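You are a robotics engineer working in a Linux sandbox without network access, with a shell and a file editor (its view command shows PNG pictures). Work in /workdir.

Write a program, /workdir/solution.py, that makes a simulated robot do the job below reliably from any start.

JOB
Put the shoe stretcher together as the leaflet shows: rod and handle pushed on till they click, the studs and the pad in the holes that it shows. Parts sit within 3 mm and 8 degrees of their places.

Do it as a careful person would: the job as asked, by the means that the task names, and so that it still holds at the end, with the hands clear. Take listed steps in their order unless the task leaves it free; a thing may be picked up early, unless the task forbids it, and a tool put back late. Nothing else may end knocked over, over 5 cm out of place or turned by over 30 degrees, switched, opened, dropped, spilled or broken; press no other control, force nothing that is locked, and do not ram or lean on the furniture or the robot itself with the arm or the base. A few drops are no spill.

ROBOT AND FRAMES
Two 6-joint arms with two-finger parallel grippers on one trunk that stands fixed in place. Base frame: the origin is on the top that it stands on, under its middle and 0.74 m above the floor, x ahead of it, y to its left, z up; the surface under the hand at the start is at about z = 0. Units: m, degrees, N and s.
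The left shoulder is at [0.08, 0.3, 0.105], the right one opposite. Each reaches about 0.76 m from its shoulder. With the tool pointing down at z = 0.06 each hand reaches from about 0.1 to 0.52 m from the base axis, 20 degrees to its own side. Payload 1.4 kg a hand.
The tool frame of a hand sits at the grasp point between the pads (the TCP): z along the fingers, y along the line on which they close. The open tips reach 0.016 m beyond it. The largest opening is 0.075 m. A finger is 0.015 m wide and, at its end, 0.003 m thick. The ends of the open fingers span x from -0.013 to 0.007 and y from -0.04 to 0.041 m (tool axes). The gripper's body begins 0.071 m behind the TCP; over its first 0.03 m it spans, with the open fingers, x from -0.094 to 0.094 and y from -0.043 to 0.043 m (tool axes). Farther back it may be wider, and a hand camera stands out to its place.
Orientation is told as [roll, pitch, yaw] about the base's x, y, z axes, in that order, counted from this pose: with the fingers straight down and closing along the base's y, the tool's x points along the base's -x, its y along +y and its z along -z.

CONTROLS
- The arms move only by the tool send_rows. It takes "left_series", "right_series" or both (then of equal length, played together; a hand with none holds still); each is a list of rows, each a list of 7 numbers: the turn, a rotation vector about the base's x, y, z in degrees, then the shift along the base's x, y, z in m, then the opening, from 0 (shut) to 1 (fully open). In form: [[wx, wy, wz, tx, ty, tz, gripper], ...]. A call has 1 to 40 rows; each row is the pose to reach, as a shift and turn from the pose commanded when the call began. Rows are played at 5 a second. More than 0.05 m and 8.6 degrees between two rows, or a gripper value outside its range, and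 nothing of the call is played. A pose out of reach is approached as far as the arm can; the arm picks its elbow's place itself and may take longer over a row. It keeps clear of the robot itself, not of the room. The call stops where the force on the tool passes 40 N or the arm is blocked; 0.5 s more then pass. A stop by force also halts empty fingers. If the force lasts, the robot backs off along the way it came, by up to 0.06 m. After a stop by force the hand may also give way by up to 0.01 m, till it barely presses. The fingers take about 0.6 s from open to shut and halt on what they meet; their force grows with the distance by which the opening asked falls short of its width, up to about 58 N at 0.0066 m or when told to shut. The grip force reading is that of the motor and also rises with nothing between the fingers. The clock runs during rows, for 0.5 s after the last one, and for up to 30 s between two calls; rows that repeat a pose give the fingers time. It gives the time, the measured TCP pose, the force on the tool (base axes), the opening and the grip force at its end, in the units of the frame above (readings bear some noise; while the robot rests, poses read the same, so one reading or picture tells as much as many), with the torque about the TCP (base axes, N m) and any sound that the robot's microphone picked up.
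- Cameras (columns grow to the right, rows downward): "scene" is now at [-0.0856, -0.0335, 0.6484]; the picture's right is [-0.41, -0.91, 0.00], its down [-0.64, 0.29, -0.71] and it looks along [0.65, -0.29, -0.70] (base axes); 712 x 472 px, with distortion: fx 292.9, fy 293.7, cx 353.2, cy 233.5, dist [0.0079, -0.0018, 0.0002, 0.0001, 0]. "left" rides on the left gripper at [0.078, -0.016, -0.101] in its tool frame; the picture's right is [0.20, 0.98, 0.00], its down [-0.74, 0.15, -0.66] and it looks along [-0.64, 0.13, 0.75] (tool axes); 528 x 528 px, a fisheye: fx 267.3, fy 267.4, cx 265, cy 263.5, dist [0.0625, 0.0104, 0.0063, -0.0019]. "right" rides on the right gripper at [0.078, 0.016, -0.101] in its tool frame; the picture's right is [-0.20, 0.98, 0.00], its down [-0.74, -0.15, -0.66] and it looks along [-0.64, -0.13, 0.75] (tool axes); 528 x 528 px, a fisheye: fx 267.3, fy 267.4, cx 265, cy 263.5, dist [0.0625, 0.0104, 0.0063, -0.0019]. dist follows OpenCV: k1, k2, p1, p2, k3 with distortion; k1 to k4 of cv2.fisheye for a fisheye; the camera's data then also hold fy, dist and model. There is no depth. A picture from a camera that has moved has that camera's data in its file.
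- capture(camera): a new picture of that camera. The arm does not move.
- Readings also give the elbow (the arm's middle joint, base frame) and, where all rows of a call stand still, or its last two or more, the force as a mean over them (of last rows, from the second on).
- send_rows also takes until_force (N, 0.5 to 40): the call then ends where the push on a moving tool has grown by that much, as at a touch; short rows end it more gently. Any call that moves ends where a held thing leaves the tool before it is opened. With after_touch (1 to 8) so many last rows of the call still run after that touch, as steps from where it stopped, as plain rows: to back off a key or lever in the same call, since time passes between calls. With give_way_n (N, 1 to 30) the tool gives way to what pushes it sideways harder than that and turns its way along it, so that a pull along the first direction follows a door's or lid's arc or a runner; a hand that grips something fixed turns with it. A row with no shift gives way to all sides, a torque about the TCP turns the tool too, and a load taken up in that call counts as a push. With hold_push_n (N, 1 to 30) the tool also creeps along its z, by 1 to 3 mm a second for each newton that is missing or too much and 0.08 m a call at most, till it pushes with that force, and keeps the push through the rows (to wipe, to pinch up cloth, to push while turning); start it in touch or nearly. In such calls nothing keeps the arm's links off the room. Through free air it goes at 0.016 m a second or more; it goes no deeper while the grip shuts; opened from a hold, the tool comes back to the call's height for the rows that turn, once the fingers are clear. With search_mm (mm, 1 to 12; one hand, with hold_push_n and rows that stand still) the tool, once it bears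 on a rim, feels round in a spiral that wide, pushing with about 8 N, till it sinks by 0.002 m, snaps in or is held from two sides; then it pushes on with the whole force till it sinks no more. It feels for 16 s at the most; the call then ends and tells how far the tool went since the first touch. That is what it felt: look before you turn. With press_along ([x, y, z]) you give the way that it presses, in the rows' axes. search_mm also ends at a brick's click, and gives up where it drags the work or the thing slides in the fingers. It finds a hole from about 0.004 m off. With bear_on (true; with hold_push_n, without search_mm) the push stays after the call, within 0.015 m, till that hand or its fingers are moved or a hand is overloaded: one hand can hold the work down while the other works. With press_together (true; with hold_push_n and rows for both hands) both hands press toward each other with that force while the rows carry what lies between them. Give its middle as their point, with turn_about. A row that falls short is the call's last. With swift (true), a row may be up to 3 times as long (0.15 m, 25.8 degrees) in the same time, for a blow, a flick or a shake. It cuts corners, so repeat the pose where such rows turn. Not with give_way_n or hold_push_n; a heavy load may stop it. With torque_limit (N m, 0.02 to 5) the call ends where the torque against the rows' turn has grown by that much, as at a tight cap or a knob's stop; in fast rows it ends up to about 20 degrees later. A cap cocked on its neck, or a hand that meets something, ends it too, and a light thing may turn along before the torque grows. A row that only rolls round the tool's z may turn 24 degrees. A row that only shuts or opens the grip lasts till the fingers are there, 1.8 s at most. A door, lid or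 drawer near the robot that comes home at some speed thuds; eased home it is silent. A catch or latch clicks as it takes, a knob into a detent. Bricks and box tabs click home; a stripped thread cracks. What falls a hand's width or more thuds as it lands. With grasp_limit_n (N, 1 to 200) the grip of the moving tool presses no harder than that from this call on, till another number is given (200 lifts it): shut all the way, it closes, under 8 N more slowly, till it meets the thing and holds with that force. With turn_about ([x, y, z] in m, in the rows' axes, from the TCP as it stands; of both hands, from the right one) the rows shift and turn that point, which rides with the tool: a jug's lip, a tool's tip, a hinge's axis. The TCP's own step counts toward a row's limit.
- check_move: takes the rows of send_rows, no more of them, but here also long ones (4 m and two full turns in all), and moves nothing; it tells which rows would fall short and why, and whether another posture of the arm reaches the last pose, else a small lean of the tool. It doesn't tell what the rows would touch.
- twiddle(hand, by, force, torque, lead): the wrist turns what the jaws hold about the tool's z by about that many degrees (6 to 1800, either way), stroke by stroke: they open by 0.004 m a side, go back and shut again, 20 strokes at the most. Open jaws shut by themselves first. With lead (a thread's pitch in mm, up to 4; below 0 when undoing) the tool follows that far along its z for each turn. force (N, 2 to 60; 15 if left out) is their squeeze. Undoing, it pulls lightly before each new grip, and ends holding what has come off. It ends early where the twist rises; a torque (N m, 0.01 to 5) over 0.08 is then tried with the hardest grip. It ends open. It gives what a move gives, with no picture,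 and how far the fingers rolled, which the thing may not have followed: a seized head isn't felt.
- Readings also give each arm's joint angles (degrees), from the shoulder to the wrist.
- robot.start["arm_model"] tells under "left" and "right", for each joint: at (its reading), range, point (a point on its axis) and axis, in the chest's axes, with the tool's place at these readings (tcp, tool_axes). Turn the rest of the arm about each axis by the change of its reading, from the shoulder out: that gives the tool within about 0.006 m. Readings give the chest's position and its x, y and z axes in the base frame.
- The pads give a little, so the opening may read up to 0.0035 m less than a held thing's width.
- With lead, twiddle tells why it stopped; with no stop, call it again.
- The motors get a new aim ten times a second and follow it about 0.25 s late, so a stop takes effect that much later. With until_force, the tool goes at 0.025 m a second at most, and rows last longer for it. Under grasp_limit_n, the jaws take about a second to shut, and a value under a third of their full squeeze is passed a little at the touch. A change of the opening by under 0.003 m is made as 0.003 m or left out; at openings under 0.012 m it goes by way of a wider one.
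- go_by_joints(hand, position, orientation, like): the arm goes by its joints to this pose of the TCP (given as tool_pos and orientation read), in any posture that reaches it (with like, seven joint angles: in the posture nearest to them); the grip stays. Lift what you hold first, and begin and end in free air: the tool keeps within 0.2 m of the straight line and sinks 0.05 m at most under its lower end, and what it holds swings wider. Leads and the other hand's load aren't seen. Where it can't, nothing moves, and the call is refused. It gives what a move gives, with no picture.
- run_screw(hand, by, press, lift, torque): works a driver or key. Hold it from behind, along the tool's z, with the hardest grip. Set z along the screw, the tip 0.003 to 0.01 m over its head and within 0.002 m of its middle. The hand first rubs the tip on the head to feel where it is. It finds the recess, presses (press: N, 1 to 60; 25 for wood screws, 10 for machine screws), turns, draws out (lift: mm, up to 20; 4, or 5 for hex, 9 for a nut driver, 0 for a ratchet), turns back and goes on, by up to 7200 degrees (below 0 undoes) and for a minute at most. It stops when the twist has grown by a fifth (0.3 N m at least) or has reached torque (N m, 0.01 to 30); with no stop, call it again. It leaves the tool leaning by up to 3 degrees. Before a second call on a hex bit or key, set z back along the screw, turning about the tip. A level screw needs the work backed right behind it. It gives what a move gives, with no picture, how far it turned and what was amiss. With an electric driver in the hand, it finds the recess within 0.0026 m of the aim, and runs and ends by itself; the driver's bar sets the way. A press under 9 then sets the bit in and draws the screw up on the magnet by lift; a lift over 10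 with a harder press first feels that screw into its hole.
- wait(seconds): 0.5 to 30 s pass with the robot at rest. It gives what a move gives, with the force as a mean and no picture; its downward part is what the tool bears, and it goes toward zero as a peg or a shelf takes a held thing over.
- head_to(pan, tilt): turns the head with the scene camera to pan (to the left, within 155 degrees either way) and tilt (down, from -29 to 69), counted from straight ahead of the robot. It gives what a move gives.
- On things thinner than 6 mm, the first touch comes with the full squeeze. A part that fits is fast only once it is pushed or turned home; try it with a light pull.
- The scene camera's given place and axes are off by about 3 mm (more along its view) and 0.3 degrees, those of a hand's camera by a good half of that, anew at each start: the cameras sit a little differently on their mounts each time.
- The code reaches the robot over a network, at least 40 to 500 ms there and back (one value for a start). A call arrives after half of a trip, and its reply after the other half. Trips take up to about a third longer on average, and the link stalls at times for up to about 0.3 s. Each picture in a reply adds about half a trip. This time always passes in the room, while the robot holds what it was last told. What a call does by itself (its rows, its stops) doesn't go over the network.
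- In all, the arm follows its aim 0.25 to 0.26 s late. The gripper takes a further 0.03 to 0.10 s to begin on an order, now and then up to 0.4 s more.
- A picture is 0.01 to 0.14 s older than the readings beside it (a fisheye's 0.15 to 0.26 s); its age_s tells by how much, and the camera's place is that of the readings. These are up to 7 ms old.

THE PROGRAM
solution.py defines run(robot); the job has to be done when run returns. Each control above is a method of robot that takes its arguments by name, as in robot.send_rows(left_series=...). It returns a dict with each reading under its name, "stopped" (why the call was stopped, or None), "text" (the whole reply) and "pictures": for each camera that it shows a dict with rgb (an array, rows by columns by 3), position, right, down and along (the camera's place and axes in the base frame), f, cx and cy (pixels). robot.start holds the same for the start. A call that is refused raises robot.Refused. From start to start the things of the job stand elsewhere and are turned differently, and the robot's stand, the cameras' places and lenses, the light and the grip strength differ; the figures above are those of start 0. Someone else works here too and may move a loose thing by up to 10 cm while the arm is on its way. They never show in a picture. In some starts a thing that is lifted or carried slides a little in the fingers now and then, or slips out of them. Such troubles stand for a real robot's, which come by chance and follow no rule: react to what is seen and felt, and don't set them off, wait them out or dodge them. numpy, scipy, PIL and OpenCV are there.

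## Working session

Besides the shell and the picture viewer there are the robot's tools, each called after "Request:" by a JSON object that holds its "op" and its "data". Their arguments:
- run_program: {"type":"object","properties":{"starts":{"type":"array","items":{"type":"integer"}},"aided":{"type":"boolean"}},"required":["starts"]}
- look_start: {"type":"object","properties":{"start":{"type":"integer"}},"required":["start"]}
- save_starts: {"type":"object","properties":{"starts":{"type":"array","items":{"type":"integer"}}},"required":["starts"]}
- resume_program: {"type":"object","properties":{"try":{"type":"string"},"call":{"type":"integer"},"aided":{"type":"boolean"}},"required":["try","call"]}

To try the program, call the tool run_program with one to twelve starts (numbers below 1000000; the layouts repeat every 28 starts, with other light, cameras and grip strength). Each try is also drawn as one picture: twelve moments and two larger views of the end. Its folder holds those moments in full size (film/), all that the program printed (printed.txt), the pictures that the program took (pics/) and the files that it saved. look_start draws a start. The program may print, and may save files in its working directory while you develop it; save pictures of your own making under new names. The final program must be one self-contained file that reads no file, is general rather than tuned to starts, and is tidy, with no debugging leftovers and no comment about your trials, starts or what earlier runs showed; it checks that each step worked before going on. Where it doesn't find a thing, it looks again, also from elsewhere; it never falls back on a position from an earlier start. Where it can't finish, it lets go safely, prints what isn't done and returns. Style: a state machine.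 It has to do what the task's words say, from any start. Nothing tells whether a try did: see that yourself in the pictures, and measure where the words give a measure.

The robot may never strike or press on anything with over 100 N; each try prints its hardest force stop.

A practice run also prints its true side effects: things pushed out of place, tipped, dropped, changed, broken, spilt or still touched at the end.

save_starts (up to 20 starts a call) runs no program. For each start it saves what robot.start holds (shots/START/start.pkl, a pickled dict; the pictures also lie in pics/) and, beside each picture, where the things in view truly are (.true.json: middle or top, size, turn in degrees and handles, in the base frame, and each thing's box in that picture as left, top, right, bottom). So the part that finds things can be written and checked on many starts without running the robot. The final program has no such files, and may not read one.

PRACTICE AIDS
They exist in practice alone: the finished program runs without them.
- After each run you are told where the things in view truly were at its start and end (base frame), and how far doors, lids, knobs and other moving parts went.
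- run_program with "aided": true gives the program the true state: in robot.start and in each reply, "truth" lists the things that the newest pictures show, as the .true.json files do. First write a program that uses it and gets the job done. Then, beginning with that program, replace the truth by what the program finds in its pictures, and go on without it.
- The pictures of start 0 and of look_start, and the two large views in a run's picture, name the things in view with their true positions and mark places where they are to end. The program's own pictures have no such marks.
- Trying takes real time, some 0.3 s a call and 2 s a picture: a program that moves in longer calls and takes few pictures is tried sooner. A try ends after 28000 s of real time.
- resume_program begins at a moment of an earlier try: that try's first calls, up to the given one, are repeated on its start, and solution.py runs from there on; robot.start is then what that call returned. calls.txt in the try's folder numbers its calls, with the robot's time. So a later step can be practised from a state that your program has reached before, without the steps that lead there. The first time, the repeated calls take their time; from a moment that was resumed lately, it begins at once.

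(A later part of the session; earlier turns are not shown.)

```bash
cd /workdir && cat src/e_plan.py src/b3_parts.py
```

```text
# ---------------------------------------------------------------- planning

HOVER = 0.06  # the hand comes straight along its fingers from this far off
LIFT = 0.025
SHORT = 4 * MM  # the fingers need room beside a stud until it is this near its seat
FORK_OPENING = 0.056
LEAST_GAP = 0.5 * MM
REGRIP_COST = 3.0
HAND_CORNERS = box((0.09, -0.09), (-0.03, 0.03), (-0.07,))
STAGES = [(0.13, 0.03), (0.13, 0.1), (0.19, 0.02), (0.19, 0.07), (0.25, 0.05), (0.19, 0.115), (0.07, 0.11), (0.0, 0.11)]


def backed_off(tool, distance):
    return tool @ shift(0, 0, -distance)


def raised(tool, height):
    return shift(0, 0, height) @ tool


def awkwardness(world, side, tools):
    """The cost of tool poses: for a leaning hand, joints near their limits and a stretched elbow."""
    room = joint_room(world.rough_joints(side, tools))
    cost = (np.maximum(1 - room / (12 * DEG), 0) ** 2).sum(-1) + 2 * np.maximum(1 - room[..., 2] / (45 * DEG), 0)
    cost += (np.arccos(np.clip(-tools[..., 2, 2], -1, 1)) / (55 * DEG)) ** 2 + (tools[..., 2, 1] / 0.5) ** 2
    lowest = tools[..., 2, 3] + (tools[..., 2, :3] @ HAND_CORNERS.T).min(-1)
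    return np.where((room.min(-1) > JOINT_MARGIN) & (lowest > -0.01), cost, np.inf)


def tightness(obstacles, tools, opening, room=4 * MM):
    """The cost of the least gap that the hand leaves in any of the poses."""
    gap = room
    for tool in tools:
        gap = obstacles.gap(obstacles.world.joints_for(obstacles.side, tool), opening, gap)
        if gap < LEAST_GAP:
            return math.inf
    return 0.5 * (1 - gap / room)


def cheapest(costs, extra_cost):
    """The (cost, index) that is least once extra_cost(index), which is slow and never below 0, is added."""
    best = (math.inf, None)
    for index in np.argsort(costs):
        if costs[index] >= best[0]:
            break
        best = min(best, (costs[index] + extra_cost(index), index), key=lambda entry: entry[0])
    return best


def holding_force(toe, push):
    """What the fork exerts against a push: along its fingers, so that the mat's friction takes a share."""
    return 0.8 * push * toe[:3, 0] - max(10, 4 + 0.55 * push) * EZ


def plan_fork(world, side):
    """The tool's pose in the toe block's frame at which the fingers stand like a fork before its nose."""
    toe, obstacles = world.pose("toe"), Obstacles(world, side, (OTHER[side], OTHER[side] + " arm"))
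    options = list(itertools.product(np.arange(-65, 66, 5) * DEG, (0, 1)))
    forks = np.array([shift(-0.139, 0, TIP_HALF_WIDTH * math.sin(abs(pitch)) - 0.020) @ turn(pitch * EY) @ FINGERS_DOWN
                      @ turn(flip * math.pi * EZ) @ shift(0, 0, -TIP_LENGTH) for pitch, flip in options])
    tools = np.stack([toe @ forks, backed_off(toe @ forks, HOVER)], axis=1)
    costs = awkwardness(world, side, tools).max(1) + [((pitch + 45 * DEG) / (22 * DEG)) ** 2 + flip for pitch, flip in options]

    def extra_cost(index):
        q = world.joints_for(side, tools[index, 0])
        firm = bearable(q, lean_for(world, side, q, holding_force(toe, 30), carry(tools[index, 0], TIP_LENGTH * EZ)))
        return tightness(obstacles, tools[index], MAX_OPENING) + 3 * (not firm)

    index = cheapest(costs, extra_cost)[1]
    return None if index is None else forks[index]


def plan_view(world, side, point, shunned=()):
    """(cost, joint angles) for a good look at a point, from elsewhere than the `shunned` camera places."""
    outward = heading(point - SHOULDER[side])
    options = list(itertools.product(np.arange(-60, 61, 20) * DEG, np.arange(0, 61, 15) * DEG, (0.12, 0.17, 0.24, 0.32)))
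    tools = np.array([backed_off(shift(point) @ turn((outward + yaw) * EZ) @ turn(-pitch * EY) @ FINGERS_DOWN, distance)
                      for yaw, pitch, distance in options])
    eyes = (tools @ world.hand_camera(side))[:, :3, 3]
    costs = awkwardness(world, side, tools) + [0.3 * yaw ** 2 + 8 * distance for yaw, _, distance in options]
    for place in shunned:
        costs += 3 * (np.linalg.norm(eyes - place, axis=1) < 0.08)
    obstacles = Obstacles(world, side)
    blinds = [entry for entry in world.placed_solids() if entry[0] in ("leaflet", OTHER[side], OTHER[side] + " arm")]

    def extra_cost(index):
        free = obstacles.gap(world.joints_for(side, tools[index]), MAX_OPENING, 0.035) >= 0.035
        return 0 if free and not world.hidden(point[None], eyes[index], blinds)[0] else math.inf

    cost, index = cheapest(costs, extra_cost)
    return cost, None if index is None else world.joints_for(side, tools[index])


class Leg:
    """One carry of a part: the hand, the grip, the twin that is gripped, and where the part goes.

    goal: its pose on the mat in the board's frame or, if it `mounts`, its twin at the seat.
    fork: where the other hand has to stand meanwhile, or None.
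    """

    def __init__(self, side, grip, twin, goal, mounts, fork):
        self.side, self.grip, self.twin, self.goal, self.mounts, self.fork = side, grip, twin, goal, mounts, fork


class Table:
    """The costs of holding a part in each of some poses, by each hand and grip.

    They begin as lower bounds; the slow check for room is made only where it matters.
    """

    def __init__(self, world, poses, holds, sweep, extra_cost):
        self.poses, self.holds, self.sweep, self.extra_cost = np.array(poses), holds, sweep, extra_cost
        grips = np.array([grip.tool for _, grip in holds])
        self.costs = np.full((len(poses), len(holds)), np.inf)
        self.checked = np.zeros(self.costs.shape, bool)
        for side in SIDES:
            own = np.array([hand == side for hand, _ in holds])
            for row, pose in zip(self.costs, self.poses):
                row[own] = np.max([awkwardness(world, side, tools) for tools in sweep(pose @ grips[own])], axis=0)

    def check(self, place, hold):
        """Makes a cost exact; tells whether it was so already."""
        if self.checked[place, hold]:
            return True
        side, grip = self.holds[hold]
        self.costs[place, hold] += self.extra_cost(side, grip, self.sweep(self.poses[place] @ grip.tool))
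        self.checked[place, hold] = True
        return False


class Planner:
    """Finds the cheapest way of a part to its seat, with stops on the mat to take it anew if need be."""

    def __init__(self, world, name, engaged=False):
        self.world, self.name, self.part = world, name, PARTS[name]
        self.forks = {side: plan_fork(world, OTHER[side]) if self.part.on_rod else None for side in SIDES}
        self.obstacles = {side: Obstacles(world, side, (name, OTHER[side], OTHER[side] + " arm"), self.holder_solids(side))
                          for side in SIDES}
        self.seat = world.pose("toe") @ self.part.seat
        self.holds = list(itertools.product(SIDES, self.part.grips))
        self.efforts = np.array([grip.cost for _, grip in self.holds])
        self.mount = Table(world, [self.seat @ twin for twin in self.part.twins], self.holds, self.mount_sweep, self.mount_cost)
        self.mount.costs[:, [not grip.mounts or (self.part.on_rod and self.forks[side] is None)
                             for side, grip in self.holds]] = np.inf
        self.pick = self.mount if engaged else self.top_table([world.pose(name) @ twin for twin in self.part.twins])
        self.stage = None

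    def holder_solids(self, side):
        if self.forks[side] is None:
            return []
        tool = self.world.pose("toe") @ self.forks[side]
        chain = self.world.true_chain(OTHER[side], self.world.joints_for(OTHER[side], tool))
        return [(solid, tool @ pose) for solid, pose in hand_solids(OTHER[side], FORK_OPENING)] + arm_solids(chain)

    def top_table(self, poses):
        return Table(self.world, poses, self.holds, lambda tool: [tool, raised(tool, LIFT), backed_off(tool, HOVER)],
                     lambda side, grip, tools: tightness(self.obstacles[side], tools, grip.opening(0.016)))

    def mount_sweep(self, tool):
        axis = self.seat[:3, 0]
        return [shift(axis * SHORT * (not self.part.on_rod)) @ tool, shift(axis * (self.part.entry + 0.012)) @ tool,
                backed_off(tool, 0.04)]

    def mount_cost(self, side, grip, tools):
        q = self.world.joints_for(side, tools[0])
        lean = lean_for(self.world, side, q, -self.seat[:3, 0], self.seat[:3, 3])
        share = next((share for share in (1, 0.9, 0.8, 0.7) if bearable(q, share * self.part.push * lean)), -math.inf)
        return 8 * (1 - share) + (tightness(self.obstacles[side], tools, grip.opening(0.008)) if share > 0 else 0)

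    def stages(self):
        """Poses on the mat in which the part has room."""
        board, rests = self.world.pose("board"), self.part.rests
        upright = (self.world.pose(self.name) @ inverse(rests[0]))[2, 2] > 0.9
        poses = [board @ shift(*place, 0) @ turn(yaw * DEG * EZ) @ rest for place in STAGES
                 for yaw in range(0, 360, 15) for rest in (rests[:1] if upright else rests)]
        return [pose for pose in poses
                if self.obstacles["left"].solids_gap(part_solids(self.name, raised(pose, 7 * MM)), 6 * MM) >= 6 * MM]

    def chain(self, stops):
        """The cheapest way with so many stops, by the present costs: (cost, [(table, place, hold), ...])."""
        onward = [self.mount.costs.min(0) + self.efforts]
        for _ in range(stops):
            resting = (self.stage.costs + onward[-1]).min(1, keepdims=True) + REGRIP_COST
            onward.append((self.stage.costs + resting).min(0) + self.efforts)
        totals = self.pick.costs + onward.pop()
        place, hold = np.unravel_index(totals.argmin(), totals.shape)
        entries = [(self.pick, place, hold)]
        while onward:
            leaving = self.stage.costs + onward.pop()
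            place = (self.stage.costs[:, hold] + leaving.min(1)).argmin()
            entries += [(self.stage, place, hold), (self.stage, place, leaving[place].argmin())]
            hold = entries[-1][2]
        return totals.min(), entries + [(self.mount, self.mount.costs[:, hold].argmin(), hold)]

    def first_leg(self):
        """The first Leg of the cheapest way, or None."""
        self.cost, self.entries = math.inf, None
        for stops in range(1 if self.pick is self.mount else 4):
            if self.cost < (stops + 0.5) * REGRIP_COST:
                break
            if stops == 1:
                self.stage = self.top_table(self.stages())
            while True:
                cost, entries = self.chain(stops)
                if cost >= self.cost:
                    break
                if all([table.check(place, hold) for table, place, hold in entries]):
                    self.cost, self.entries = cost, entries
        if self.entries is None:
            return None
        (_, twin, hold), (table, place, _) = self.entries[:2]
        mounts = table is self.mount
        goal = self.part.twins[place] if mounts else inverse(self.world.pose("board")) @ table.poses[place]
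        side, grip = self.holds[hold]
        return Leg(side, grip, self.part.twins[twin], goal, mounts, self.forks[side] if mounts else None)


# ---------------------------------------------------------------- how the parts are held and where they belong

UP = frame(EZ, -EX, (0, 0, 0))
TIP_LENGTH, TIP_HALF_WIDTH = 15.35 * MM, 6 * MM


class Grip:
    """A way to hold a part: the tool's pose in the part's frame and the point midway between the pads."""

    def __init__(self, cost, tool, point, width, mounts):
        self.cost, self.tool, self.point, self.width, self.mounts = cost, tool, point, width, mounts

    def opening(self, play):
        return min(self.width + play, MAX_OPENING)


def pinches(cost, point, width, depths, pitches, base=FINGERS_DOWN, mounts=True, pitch_cost=0.0):
    """Grips that close along the y of `base` on a point (mm), with the fingertips a depth (mm) past it.

    The hand is pitched about that line, with its camera on either side; the mouth's side is better.
    """
    point = np.array(point) * MM
    return [Grip(cost + 1.2 * flip + 0.5 * rank + pitch_cost * pitch ** 2,
                 shift(point) @ base @ turn(pitch * EY) @ turn(flip * math.pi * EZ) @ shift(0, 0, depth * MM - TIP_LENGTH),
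                 point, width * MM, mounts)
            for pitch in np.array(pitches) * DEG for flip in (0, 1) for rank, depth in enumerate(depths)]


def spins(degrees):
    return [turn(angle * DEG * EX) for angle in range(0, 360, degrees)]


def lying(name, attitude, key=0):
    """A thing in an attitude with its lowest point at height 0 and its solid number `key` over the origin."""
    lowest = min(carry(attitude, solid.corners)[:, 2].min() for solid in SHAPES[name] if solid.opaque)
    return shift(*-carry(attitude, SHAPES[name][key].centre)[:2], -lowest) @ attitude


class Part:
    """All that is known of a part beforehand.

    seat: its pose at home in the toe block's frame. entry: how far (mm) it is engaged there.
    twins: turns that leave it looking the same. rests: how it may lie on a level top, the usual way
    first. push: the force that seats it, or the most that is tried if it clicks. above: how much
    higher (mm) it is lined up, to keep it off the mat.
    """

    def __init__(self, name, seat, entry, grips, twins, rests, push, clicks=False, above=0, key=0):
        self.seat, self.entry, self.grips, self.twins = seat, entry * MM, grips, twins
        self.rests, self.key = [lying(name, attitude, key) for attitude in rests], key
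        self.push, self.clicks, self.above = push, clicks, above * MM
        self.on_rod = abs(seat[0, 0]) > 0.5


def button(name, hole, width, head, slope):
    base = inverse(UP) @ FINGERS_DOWN
    grips = pinches(0, (head, 0, 0), width, [1.7], range(-60, 61, 10), base, pitch_cost=4)
    grips += pinches(1, (head, 0, 0), width, [1.7], range(70, 291, 20), base, mounts=False)
    return Part(name, shift(np.array(HOLES[hole]) * MM) @ UP, 13, grips, spins(15),
                [turn(-slope * DEG * EY), turn(90 * DEG * EY)], 18)


def heel_grips():
    around, above = range(-180, 180, 10), range(-60, 61, 10)
    grips = [grip for cost, x in ((0, 20), (0.2, 10), (0.2, 30)) for grip in pinches(cost, (x, 0, 2), 52, [4], around)]
    grips += pinches(0.3, (20, 0, 13), 52, [4], above)
    return grips + pinches(0.5, (27.2, 0, 11), 53, [4], around, turn(90 * DEG * EZ) @ FINGERS_DOWN, mounts=False)


PARTS = {
    "rod": Part("rod", shift(-0.0206, 0, 0), 20.6,
                [grip for cost, x in ((0, 85), (0.3, 70), (0.6, 55), (0.3, 100))
                 for grip in pinches(cost, (x, 0, 0), 8, [6, 2.5], range(-50, 51, 10))],
                spins(15), [turn(1.86 * DEG * EY)], 34, clicks=True, key=1),
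    "spacer": Part("spacer", shift(0.0059, 0, 0), 116.5, pinches(0, (19.75, 0, 0), 23.6, [5], range(-60, 61, 10)),
                   spins(15), [np.eye(4), UP], 6),
    "heel": Part("heel", shift(0.0459, 0, 0), 76.5, heel_grips(), spins(360),
                 spins(90) + [UP], 8, above=4),
    "handle": Part("handle", shift(0.1005, 0, 0), 22,
                   pinches(0, (25.75, 0, 0), 53.6, [6, 3], range(-60, 61, 10)),
                   spins(180), [np.eye(4)], 34, clicks=True),
    "stud1": button("stud1", 0, 16, 3.7, 24), "stud2": button("stud2", 3, 16, 3.7, 24),
    "stud3": button("stud3", 4, 16, 3.7, 24), "pad": button("pad", 6, 27.4, 4.2, 41),
}
```

```bash
cd /workdir && ls runs | tail -3 && cut -c1-230 runs/021_start6/printed.txt | head -130
```

```text
019_start6
020_start6
021_start6
PLAN heel [call 144, 390 s, clock 0]
   plan cost 2.4
      right c 1.9 g 0.0 [20.  0.  2.] tilt 31 q [-2 59 37 54 -6 -9] at [210.1  71.8] yaw 54
      right c 0.5 g 0.0 [20.  0.  2.] tilt 30 q [24 23 95 50 27 67] at [-31.   39.6] yaw -0
MAKE_ROOM heel [call 144, 390 s, clock 0]
TAKE heel [call 144, 390 s, clock 0]
  look 71 [147] r heel 0.94/122 | heel err[0.6 -3.4 -0.5] toe err[-1.7 -3. 0. ] miss[-1.6 2.5 -65.4]
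  look 72 [149] r heel 0.90/135 | heel err[0.6 -3.5 -0.5] toe err[-2.3 -2.3 0. ] miss[-3.7 -0.7 -37.5]
  look 73 [151] r leaflet 0.28/43 heel 0.80/157 | heel err[0.5 -3.6 -0.5] toe err[-2.2 -2.3 0. ] miss[4.5 -0.4 -14.9]
  look 74 [153] r leaflet 0.16/38 heel 0.81/112 | heel err[0.5 -3.6 -0.4] toe err[-2.3 -2.3 0. ] miss[1.5 1.8 0.7]
  look 75 [155] r leaflet 0.18/38 heel 0.79/112 | heel err[0.4 -3.7 -0.3] toe err[-2.3 -2.3 0. ] miss[1.5 -0.2 1.6]
  look 76 [157] r leaflet 0.23/40 heel 0.80/112 | heel err[0.4 -3.7 -0.2] toe err[-2.2 -2.3 0. ] miss[-0.6 -0.5 -1.2]
  look 77 [160] r heel 0.89/119 | heel err[0.3 -3. -0.1] toe err[-2.3 -2.3 0. ]
   closed 51.3 for 52.0
LINE_UP heel [call 160, 430 s, clock 402]
  look 78 [162] r heel 0.84/116 | heel err[-1.4 -2.6 0.5] toe err[-2.2 -2. 0. ] off[87. -3.7 6.9] tilt[0.3 -0.8] toe@[-76.8 40.1] -0.3 bias[-0. -0.2 0.6 -0.3 0.3 -0. ]
   exert l 7deg [-1.9 -1.4 -2.6] F [ 0.7 -1.1  9.5]
  look 79 [165] r heel 0.84/107 | heel err[-1.8 -2.3 1.2] toe err[-0.9 -1.6 0. ] off[84.8 -2.6 2.1] tilt[0.2 0.1] toe@[-75.5 40.4] -0.4 bias[-0.2 0.2 -0.6 0.2 -0.2 -0.2]
  look 80 [167] r heel 0.84/107 rod 0.74/74 | heel err[-1.7 -1.8 1.5] toe err[-0.7 -1.4 0. ] off[82.4 1.4 3.7] tilt[0.5 -0.5] toe@[-75.3 40.5] -0.5 bias[-0.2 -0.1 -0.2 -0.1 0.1 -0. ]
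  look 81 [169] r heel 0.85/104 rod 0.72/74 | heel err[-1.3 -2.6 1.4] toe err[0.2 -1.9 0. ] off[82. -0.1 2.5] tilt[0. -0.3] toe@[-75.2 40.7] -0.5 bias[-0.2 -0.2 -0.2 -0.2 0.1 -0. ]
  look 82 [171] r heel 0.83/105 rod 0.73/74 | heel err[-1.6 -2.2 1.5] toe err[0.3 -1.8 0. ] off[82.3 -0.3 3.5] tilt[0.2 -0.1] toe@[-75.1 40.7] -0.5 bias[-0.1 -0.1 -0.3 -0.1 0.2 0.1]
ENGAGE heel [call 171, 473 s, clock 429]
  look 83 [173] r heel 0.83/106 rod 0.63/104 | heel err[-1.7 -2.1 0.9] toe err[-1.3 -1.4 0. ] off[69.6 0. 1.5] tilt[-0.2 0.9] toe@[-75.9 39.8] -1.1 bias[-0.1 -0.1 -0.3 -0.1 0.2 0.1]
SEAT heel [call 173, 487 s, clock 436]
  look 84 [175] r heel 0.83/106 rod 0.07/40 | heel err[-2.5 -2.2 0.9] toe err[-1.5 -1.8 0. ] off[40. -0.1 1.4] tilt[-0.3 1.2] toe@[-76.1 39.7] -0.9 bias[-0.1 -0.1 -0.3 -0.1 0.2 0.1]
  look 85 [177] r heel 0.70/129 | heel err[-2.6 -1.8 1.4] toe err[-1.6 -2.2 0. ] off[4.7 -0.3 1.2] tilt[-0.3 0.5] toe@[-76.2 39.6] -0.9 bias[-0.1 -0.1 -0.3 -0.1 0.2 0.1]
   exert r 3deg [-2.1  0.2 -0.6] F [2.3 0.2 0.4] l 4deg [ 0.4 -0.4  0.3] F [-4.   0.3  9.5]
   exert r 5deg [-5.3  0.5  0.6] F [4.2 1.8 0.9] l 3deg [0.6 1.2 0.5] F [-5.5  1.   8.3]
   exert r 8deg [-1.2 -0.9  0.1] F [ 6.6 -0.9 -0.4] l 2deg [0.6 1.2 0.5] F [-6.6  1.1  8.6]
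   exert l 0deg [ 0.4 -0.2  1.3] F [-0.4  0.3  0.7] r 0deg [ 5.1 -0.2  0.3] F [-0.8  0.2  1.5]
  look 86 [182] r toe 0.72/79 heel 0.73/112 | heel err[-1.2 -2.9 0.3] toe err[0.2 -3.1 0. ] off[-0.6 -0.3 1.6] tilt[-0.3 -0.6] toe@[-75. 39.8] -0.7 bias[-0.1 -0.1 -0.3 -0.1 0.2 0.1]
LET_GO heel [call 182, 533 s, clock 458]
CHECK heel [call 184, 541 s, clock 463]
  look 87 [185] r heel 0.89/117 | heel err[-0.8 -3.3 0.2] toe err[-0.8 -3.1 0. ] off[0.7 -0.1 0.1] tilt[-0.1 0. ] toe@[-75.8 39.2] -1.0 bias[-0.1 -0.1 -0.3 -0.1 0.2 0.1]
CHOOSE heel [call 185, 542 s, clock 463]
PLAN handle [call 185, 542 s, clock 463]
   plan cost 0.6
      right c 0.3 g 0.0 [25.8  0.   0. ] tilt 30 q [-13  39  73  42  14  29] at [223.6 -73.4] yaw 0
      right c 0.3 g 0.0 [25.8  0.   0. ] tilt 30 q [16 28 90 47 25 59] at [24.7 37.5] yaw -1
MAKE_ROOM handle [call 185, 542 s, clock 463]
TAKE handle [call 185, 542 s, clock 463]
  look 88 [188] r handle 0.96/92 | handle err[-0.4 -3.1 0.3] toe err[-1.6 -2.2 0. ] miss[-4.5 -0.9 -65.3]
  look 89 [190] r board 0.61/146 handle 0.98/105 | handle err[-0.7 -3.1 0.4] toe err[-1.7 -2. 0. ] miss[-3.9 0.9 -36.5]
  look 90 [192] r board 0.47/143 handle 0.96/113 | handle err[-0.9 -3.2 0.5] toe err[-1.8 -1.9 0. ] miss[0.6 -0.3 -18.4]
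  look 91 [194] r handle 1.00/87 | handle err[-0.9 -3.3 0.5] toe err[-1.9 -1.9 0. ] miss[0.2 0.8 0.4]
  look 92 [197] r board 0.47/142 handle 1.00/109 | handle err[-0.7 -4.3 0.1] toe err[-1.9 -1.9 0. ]
   closed 53.0 for 53.6
LINE_UP handle [call 197, 591 s, clock 488]
  look 93 [199] r rod 0.30/10 handle 0.99/108 | handle err[-2.9 -2. 0.2] toe err[-1.4 -2. 0. ] off[36.7 2.5 21. ] tilt[0.3 0.6] toe@[-75.5 39.6] -1.1 bias[-0.1 0.1 -0. 0.1 0.1 -0. ]
   exert l 7deg [-1.9 -2.3 -2.4] F [-1.   0.4 10. ]
  look 94 [202] r rack 0.70/38 handle 0.99/79 | handle err[-2.7 -2.7 -0.3] toe err[-1.9 -2. 0. ] off[35.4 -0.8 -1.3] tilt[0.1 -0.2] toe@[-75.9 39.8] -1.0 bias[-0. -0.2 0.2 -0.1 0.1 0.2]
  look 95 [204] r rack 0.63/36 handle 0.93/57 | handle err[-3. -1.9 0.3] toe err[-2.7 -1.9 0. ] off[28.7 -1.7 -0.8] tilt[-0.4 0.2] toe@[-76.6 40. ] -1.0 bias[-0.1 -0.1 0. 0. -0.1 0.1]
  look 96 [206] r handle 0.95/60 | handle err[-3.6 -1.8 -0.4] toe err[-2.7 -2. 0. ] off[26. -1.1 0.7] tilt[0.2 -0.2] toe@[-76.5 40.1] -0.9 bias[-0.1 -0. -0.1 -0. 0. 0.1]
  look 97 [208] r rack 0.71/39 handle 1.00/75 | handle err[-2.6 -2.2 0.1] toe err[-2.4 -1.8 0. ] off[27.4 0.7 1.1] tilt[0.3 -0.1] toe@[-76.2 40.2] -1.0 bias[-0.1 -0. -0. -0.1 0.1 0.2]
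  look 98 [210] r rack 0.74/40 handle 0.99/75 | handle err[-3.2 -1.7 0.4] toe err[-2.6 -1.8 0. ] off[27.1 0. 1.4] tilt[-0.2 0. ] toe@[-76.3 40.3] -1.0 bias[-0.1 0.1 -0.1 -0.1 0.1 0.1]
ENGAGE handle [call 210, 661 s, clock 519]
  look 99 [212] r handle 1.00/31 | handle err[-2.8 -2.3 -0.1] toe err[-2.5 -1.3 0. ] off[12.5 -0.1 -0.2] tilt[-0.1 0.6] toe@[-76.1 40.8] -1.2 bias[-0.1 0.1 -0.1 -0.1 0.1 0.1]
SEAT handle [call 212, 675 s, clock 526]
  look 100 [214] r | handle err[-2.8 -1.9 0.1] toe err[-1.6 -0.7 0. ] off[3.8 0.8 -0.1] tilt[0.1 0.6] toe@[-75.9 41.5] -1.8 bias[-0.1 0.1 -0.1 -0.1 0.1 0.1]
   exert r 2deg [-1.9  1.  -0.2] F [2.4 1.7 1.4] l 4deg [0.6 1.2 0.4] F [-1.9  0.   9.4]
   exert r 5deg [-1.2  0.  -0.5] F [3.5 0.3 0.2] l 3deg [0.7 0.5 0.5] F [-4.6 -0.2  9.6]
   exert r 7deg [-1.3 -1.1  0.2] F [ 6.1 -1.1 -1.1] l 2deg [0.6 0.  0.3] F [-6.5  0.8  9.1]
   exert r 10deg [-1.5  0.  -0.3] F [ 8.9 -0.6 -1.2] l 4deg [0.3 1.7 0.4] F [-9.5  1.8  8.9]
   exert r 12deg [-1.3 -0.1 -0.1] F [12.8  1.8 -0.7] l 6deg [0.2 0.5 0.1] F [-11.4   1.3   9.9]
   exert r 14deg [-1.  -0.2 -0.2] F [14.5  0.5  0. ] l 8deg [ 0.4  0.4 -0.2] F [-12.5   2.   12.9]
   [221] send_rows !! heard: snap
   exert r 17deg [-1.9 -0.4 -0.1] F [17.7  1.   0.6] l 10deg [ 0.3  0.2 -0. ] F [-15.    1.6  14.4]
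   exert l 0deg [-1.4 -3.1  0.6] F [-0.3  0.4  0.6] r 0deg [7.1 0.  1.3] F [0.5 1.2 0.6]
  look 101 [223] r spacer 0.50/54 | handle toe err[-0.4 -2.2 0. ] off[1.1 -0.7 0. ] tilt[-0.5 -0. ] toe@[-75.9 40.8] -1.2 bias[-0.1 0.1 -0.1 -0.1 0.1 0.1]
LET_GO handle [call 223, 713 s, clock 545]
CHECK handle [call 225, 720 s, clock 550]
  look 102 [226] r spacer 0.69/42 handle 0.92/38 | handle err[-3.5 -1.9 0.3] toe err[0.1 -2.2 0. ] off[0.1 -0.2 0.2] tilt[-0.1 0.1] toe@[-75.3 40.3] -1.6 bias[-0.1 0.1 -0.1 -0.1 0.1 0.1]
CHOOSE handle [call 226, 721 s, clock 550]
PLAN stud1 [call 226, 721 s, clock 550]
   plan cost 0.1
      right c 0.0 g 0.0 [3.7 0.  0. ] tilt 1 q [ 47  -8 130  59   0 -57] at [-163.8 -117.6] yaw 165
      right c 0.1 g 0.0 [3.7 0.  0. ] tilt 0 q [ 50  31  82  67  -1 -53] at [-191.9   60.5] yaw 178
MAKE_ROOM stud1 [call 226, 722 s, clock 550]
TAKE stud1 [call 230, 729 s, clock 562]
  look 103 [234] r stud1 1.00/30 | stud1 err[-1. -3.4 -0.4] toe err[0.5 -3.8 0. ] miss[-0.5 -2.5 -62.1]
  look 104 [236] r stud1 1.00/34 | stud1 err[-1. -3.6 -0.4] toe err[0.3 -3.9 0. ] miss[-1.1 -1.4 -36.5]
  look 105 [238] r spacer 0.58/24 stud1 1.00/38 | stud1 err[-1. -3.7 -0.4] toe err[0.1 -4. 0. ] miss[0.4 1.3 -17.3]
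  look 106 [240] r spacer 0.46/13 stud1 0.71/42 | stud1 err[-1. -3.8 -0.4] toe err[-0. -4.1 0. ] miss[0.6 0.3 -0.4]
  look 107 [243] r stud1 0.43/23 stud2 0.47/15 | stud1 err[-0.7 -3.7 0.5] toe err[0. -4.2 0. ]
   closed 14.6 for 16.0
LINE_UP stud1 [call 243, 753 s, clock 592]
  look 108 [245] r stud1 0.42/24 | stud1 err[-0.9 -3.7 -0.6] toe err[-0.4 -3.7 0. ] off[44.2 0.4 -1.9] tilt[-0.4 0. ] toe@[-75.9 38.5] -1.6 bias[0.2 -0.2 0.6 -0.6 0.3 0.3]
  look 109 [247] r stud1 0.29/24 LOST['stud1'] | stud1 err[-0.4 -3.9 -0. ] toe err[-0.3 -3.4 0. ] off[24.8 -0.9 1.3] tilt[0.2 0.1] toe@[-75.9 38.5] -1.6 bias[0.1 -0.3 0.5 -0.6 0.2 0.1]
  TROUBLE the stud1 is not where it was
RECOVER stud1 [call 247, 762 s, clock 601]
CHOOSE stud1 [call 248, 764 s, clock 604]
FIND stud1 [call 248, 764 s, clock 604]
  look 110 [249] s board 0.67/90 LOST['stud1'] | stud1 err[-1.7 -3.6 22.9] toe err[0.5 -2.5 0. ]
  look 111 [252] r stud1 0.00/19 LOST['stud1'] | stud1 err[-1.6 -3.7 22.9] toe err[0.7 -2.6 0. ]
  search stud1 False err[-1.6 -3.7 22.9] 112 [252] r stud1 0.00/19 LOST['stud1'] | stud1 err[-1.6 -3.7 22.9] toe err[0.7 -2.6 0. ]
  look 113 [254] r stud1 0.00/28 LOST['stud1'] | stud1 err[-1.7 -3.7 22.8] toe err[0.5 -2.6 0. ]
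  search stud1 False err[-1.7 -3.7 22.8] 114 [254] r stud1 0.00/28 LOST['stud1'] | stud1 err[-1.7 -3.7 22.8] toe err[0.5 -2.6 0. ]
  look 115 [256] r LOST['stud1'] | stud1 err[13.1 175. 26.8] toe err[0.5 -2.6 0. ]
  search stud1 True err[-21.5 309. -25. ] 116 [256] r | stud1 err[-21.5 309. -25. ] toe err[0.5 -2.6 0. ]
CHOOSE stud1 [call 256, 780 s, clock 622]
PLAN stud1 [call 256, 780 s, clock 622]
   plan cost inf
GIVE_UP stud1 [call 256, 780 s, clock 622]
Not done: stud1, stud2, stud3, pad (the stud1 is out of reach).
```

View /workdir/runs/021_start6/film.png

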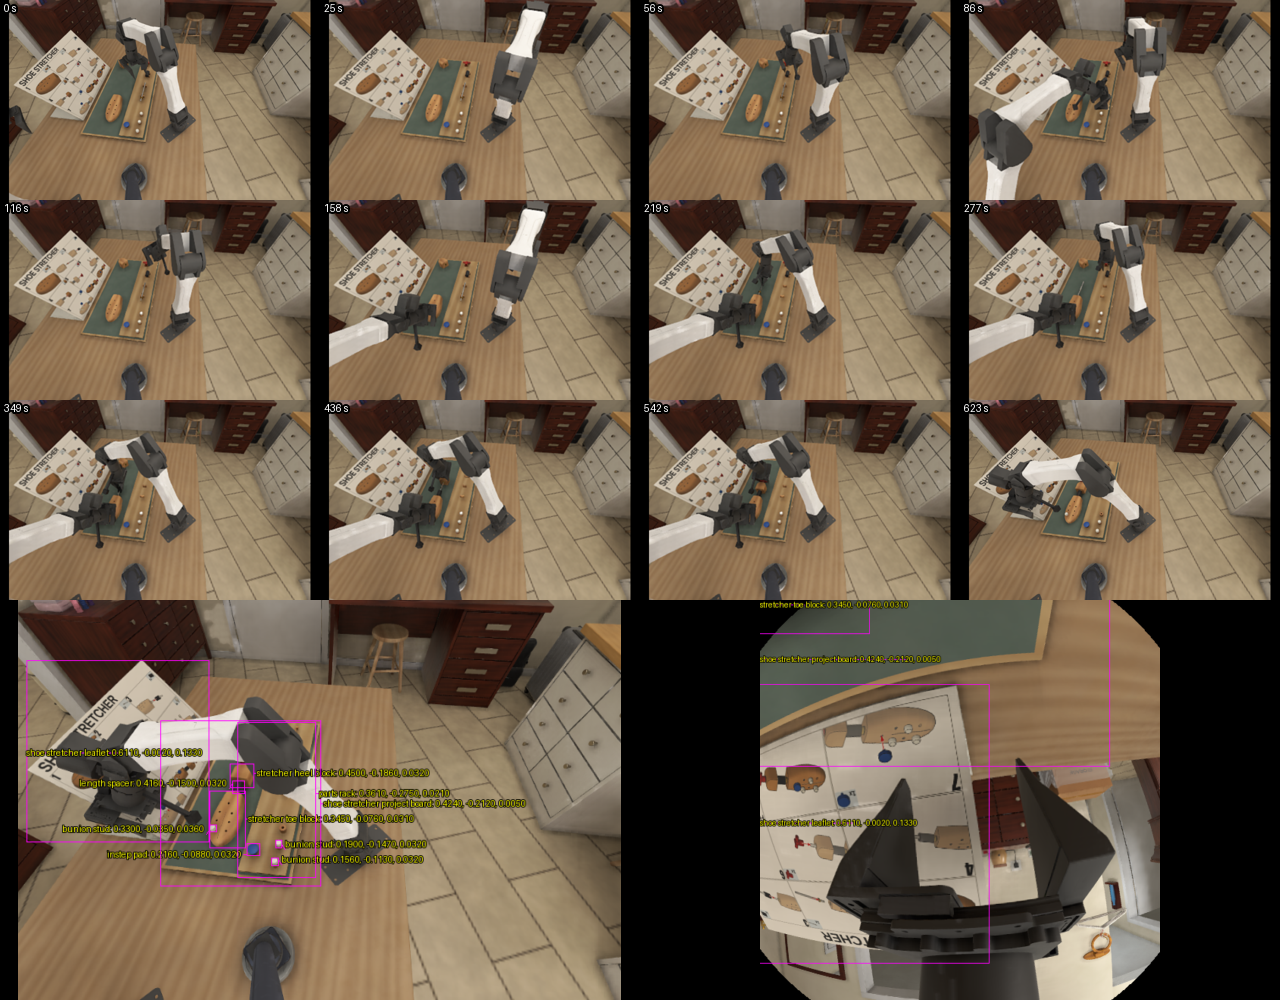

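```bash
cd /workdir && cat dev/m.py && python3 dev/m.py 021_start6 106 107 108 109 111 113
```

```text
import sys,glob,cv2,numpy as np
sys.path.insert(0,'/workdir/dev')
from common import mont,lab
run=glob.glob('/workdir/runs/%03d_*'%int(sys.argv[1]))[0]
ids=[int(a) for a in sys.argv[2:]]
n=1 if len(ids)==1 else 2 if len(ids)<=4 else 3 if len(ids)<=9 else 4
size={1:1056,2:800,3:560,4:420}[n]
ims=[]
for i in ids:
    im=cv2.imread(run+'/o%03d.jpg'%i);k=size/im.shape[1]
    ims.append(lab(cv2.resize(im,None,fx=k,fy=k,interpolation=cv2.INTER_AREA),i))
mont(ims,n,'/workdir/v/a.png')Traceback (most recent call last):
  File "/workdir/dev/m.py", line 4, in <module>
    run=glob.glob('/workdir/runs/%03d_*'%int(sys.argv[1]))[0]
                                         ~~~^^^^^^^^^^^^^
ValueError: invalid literal for int() with base 10: '021_start6'
```

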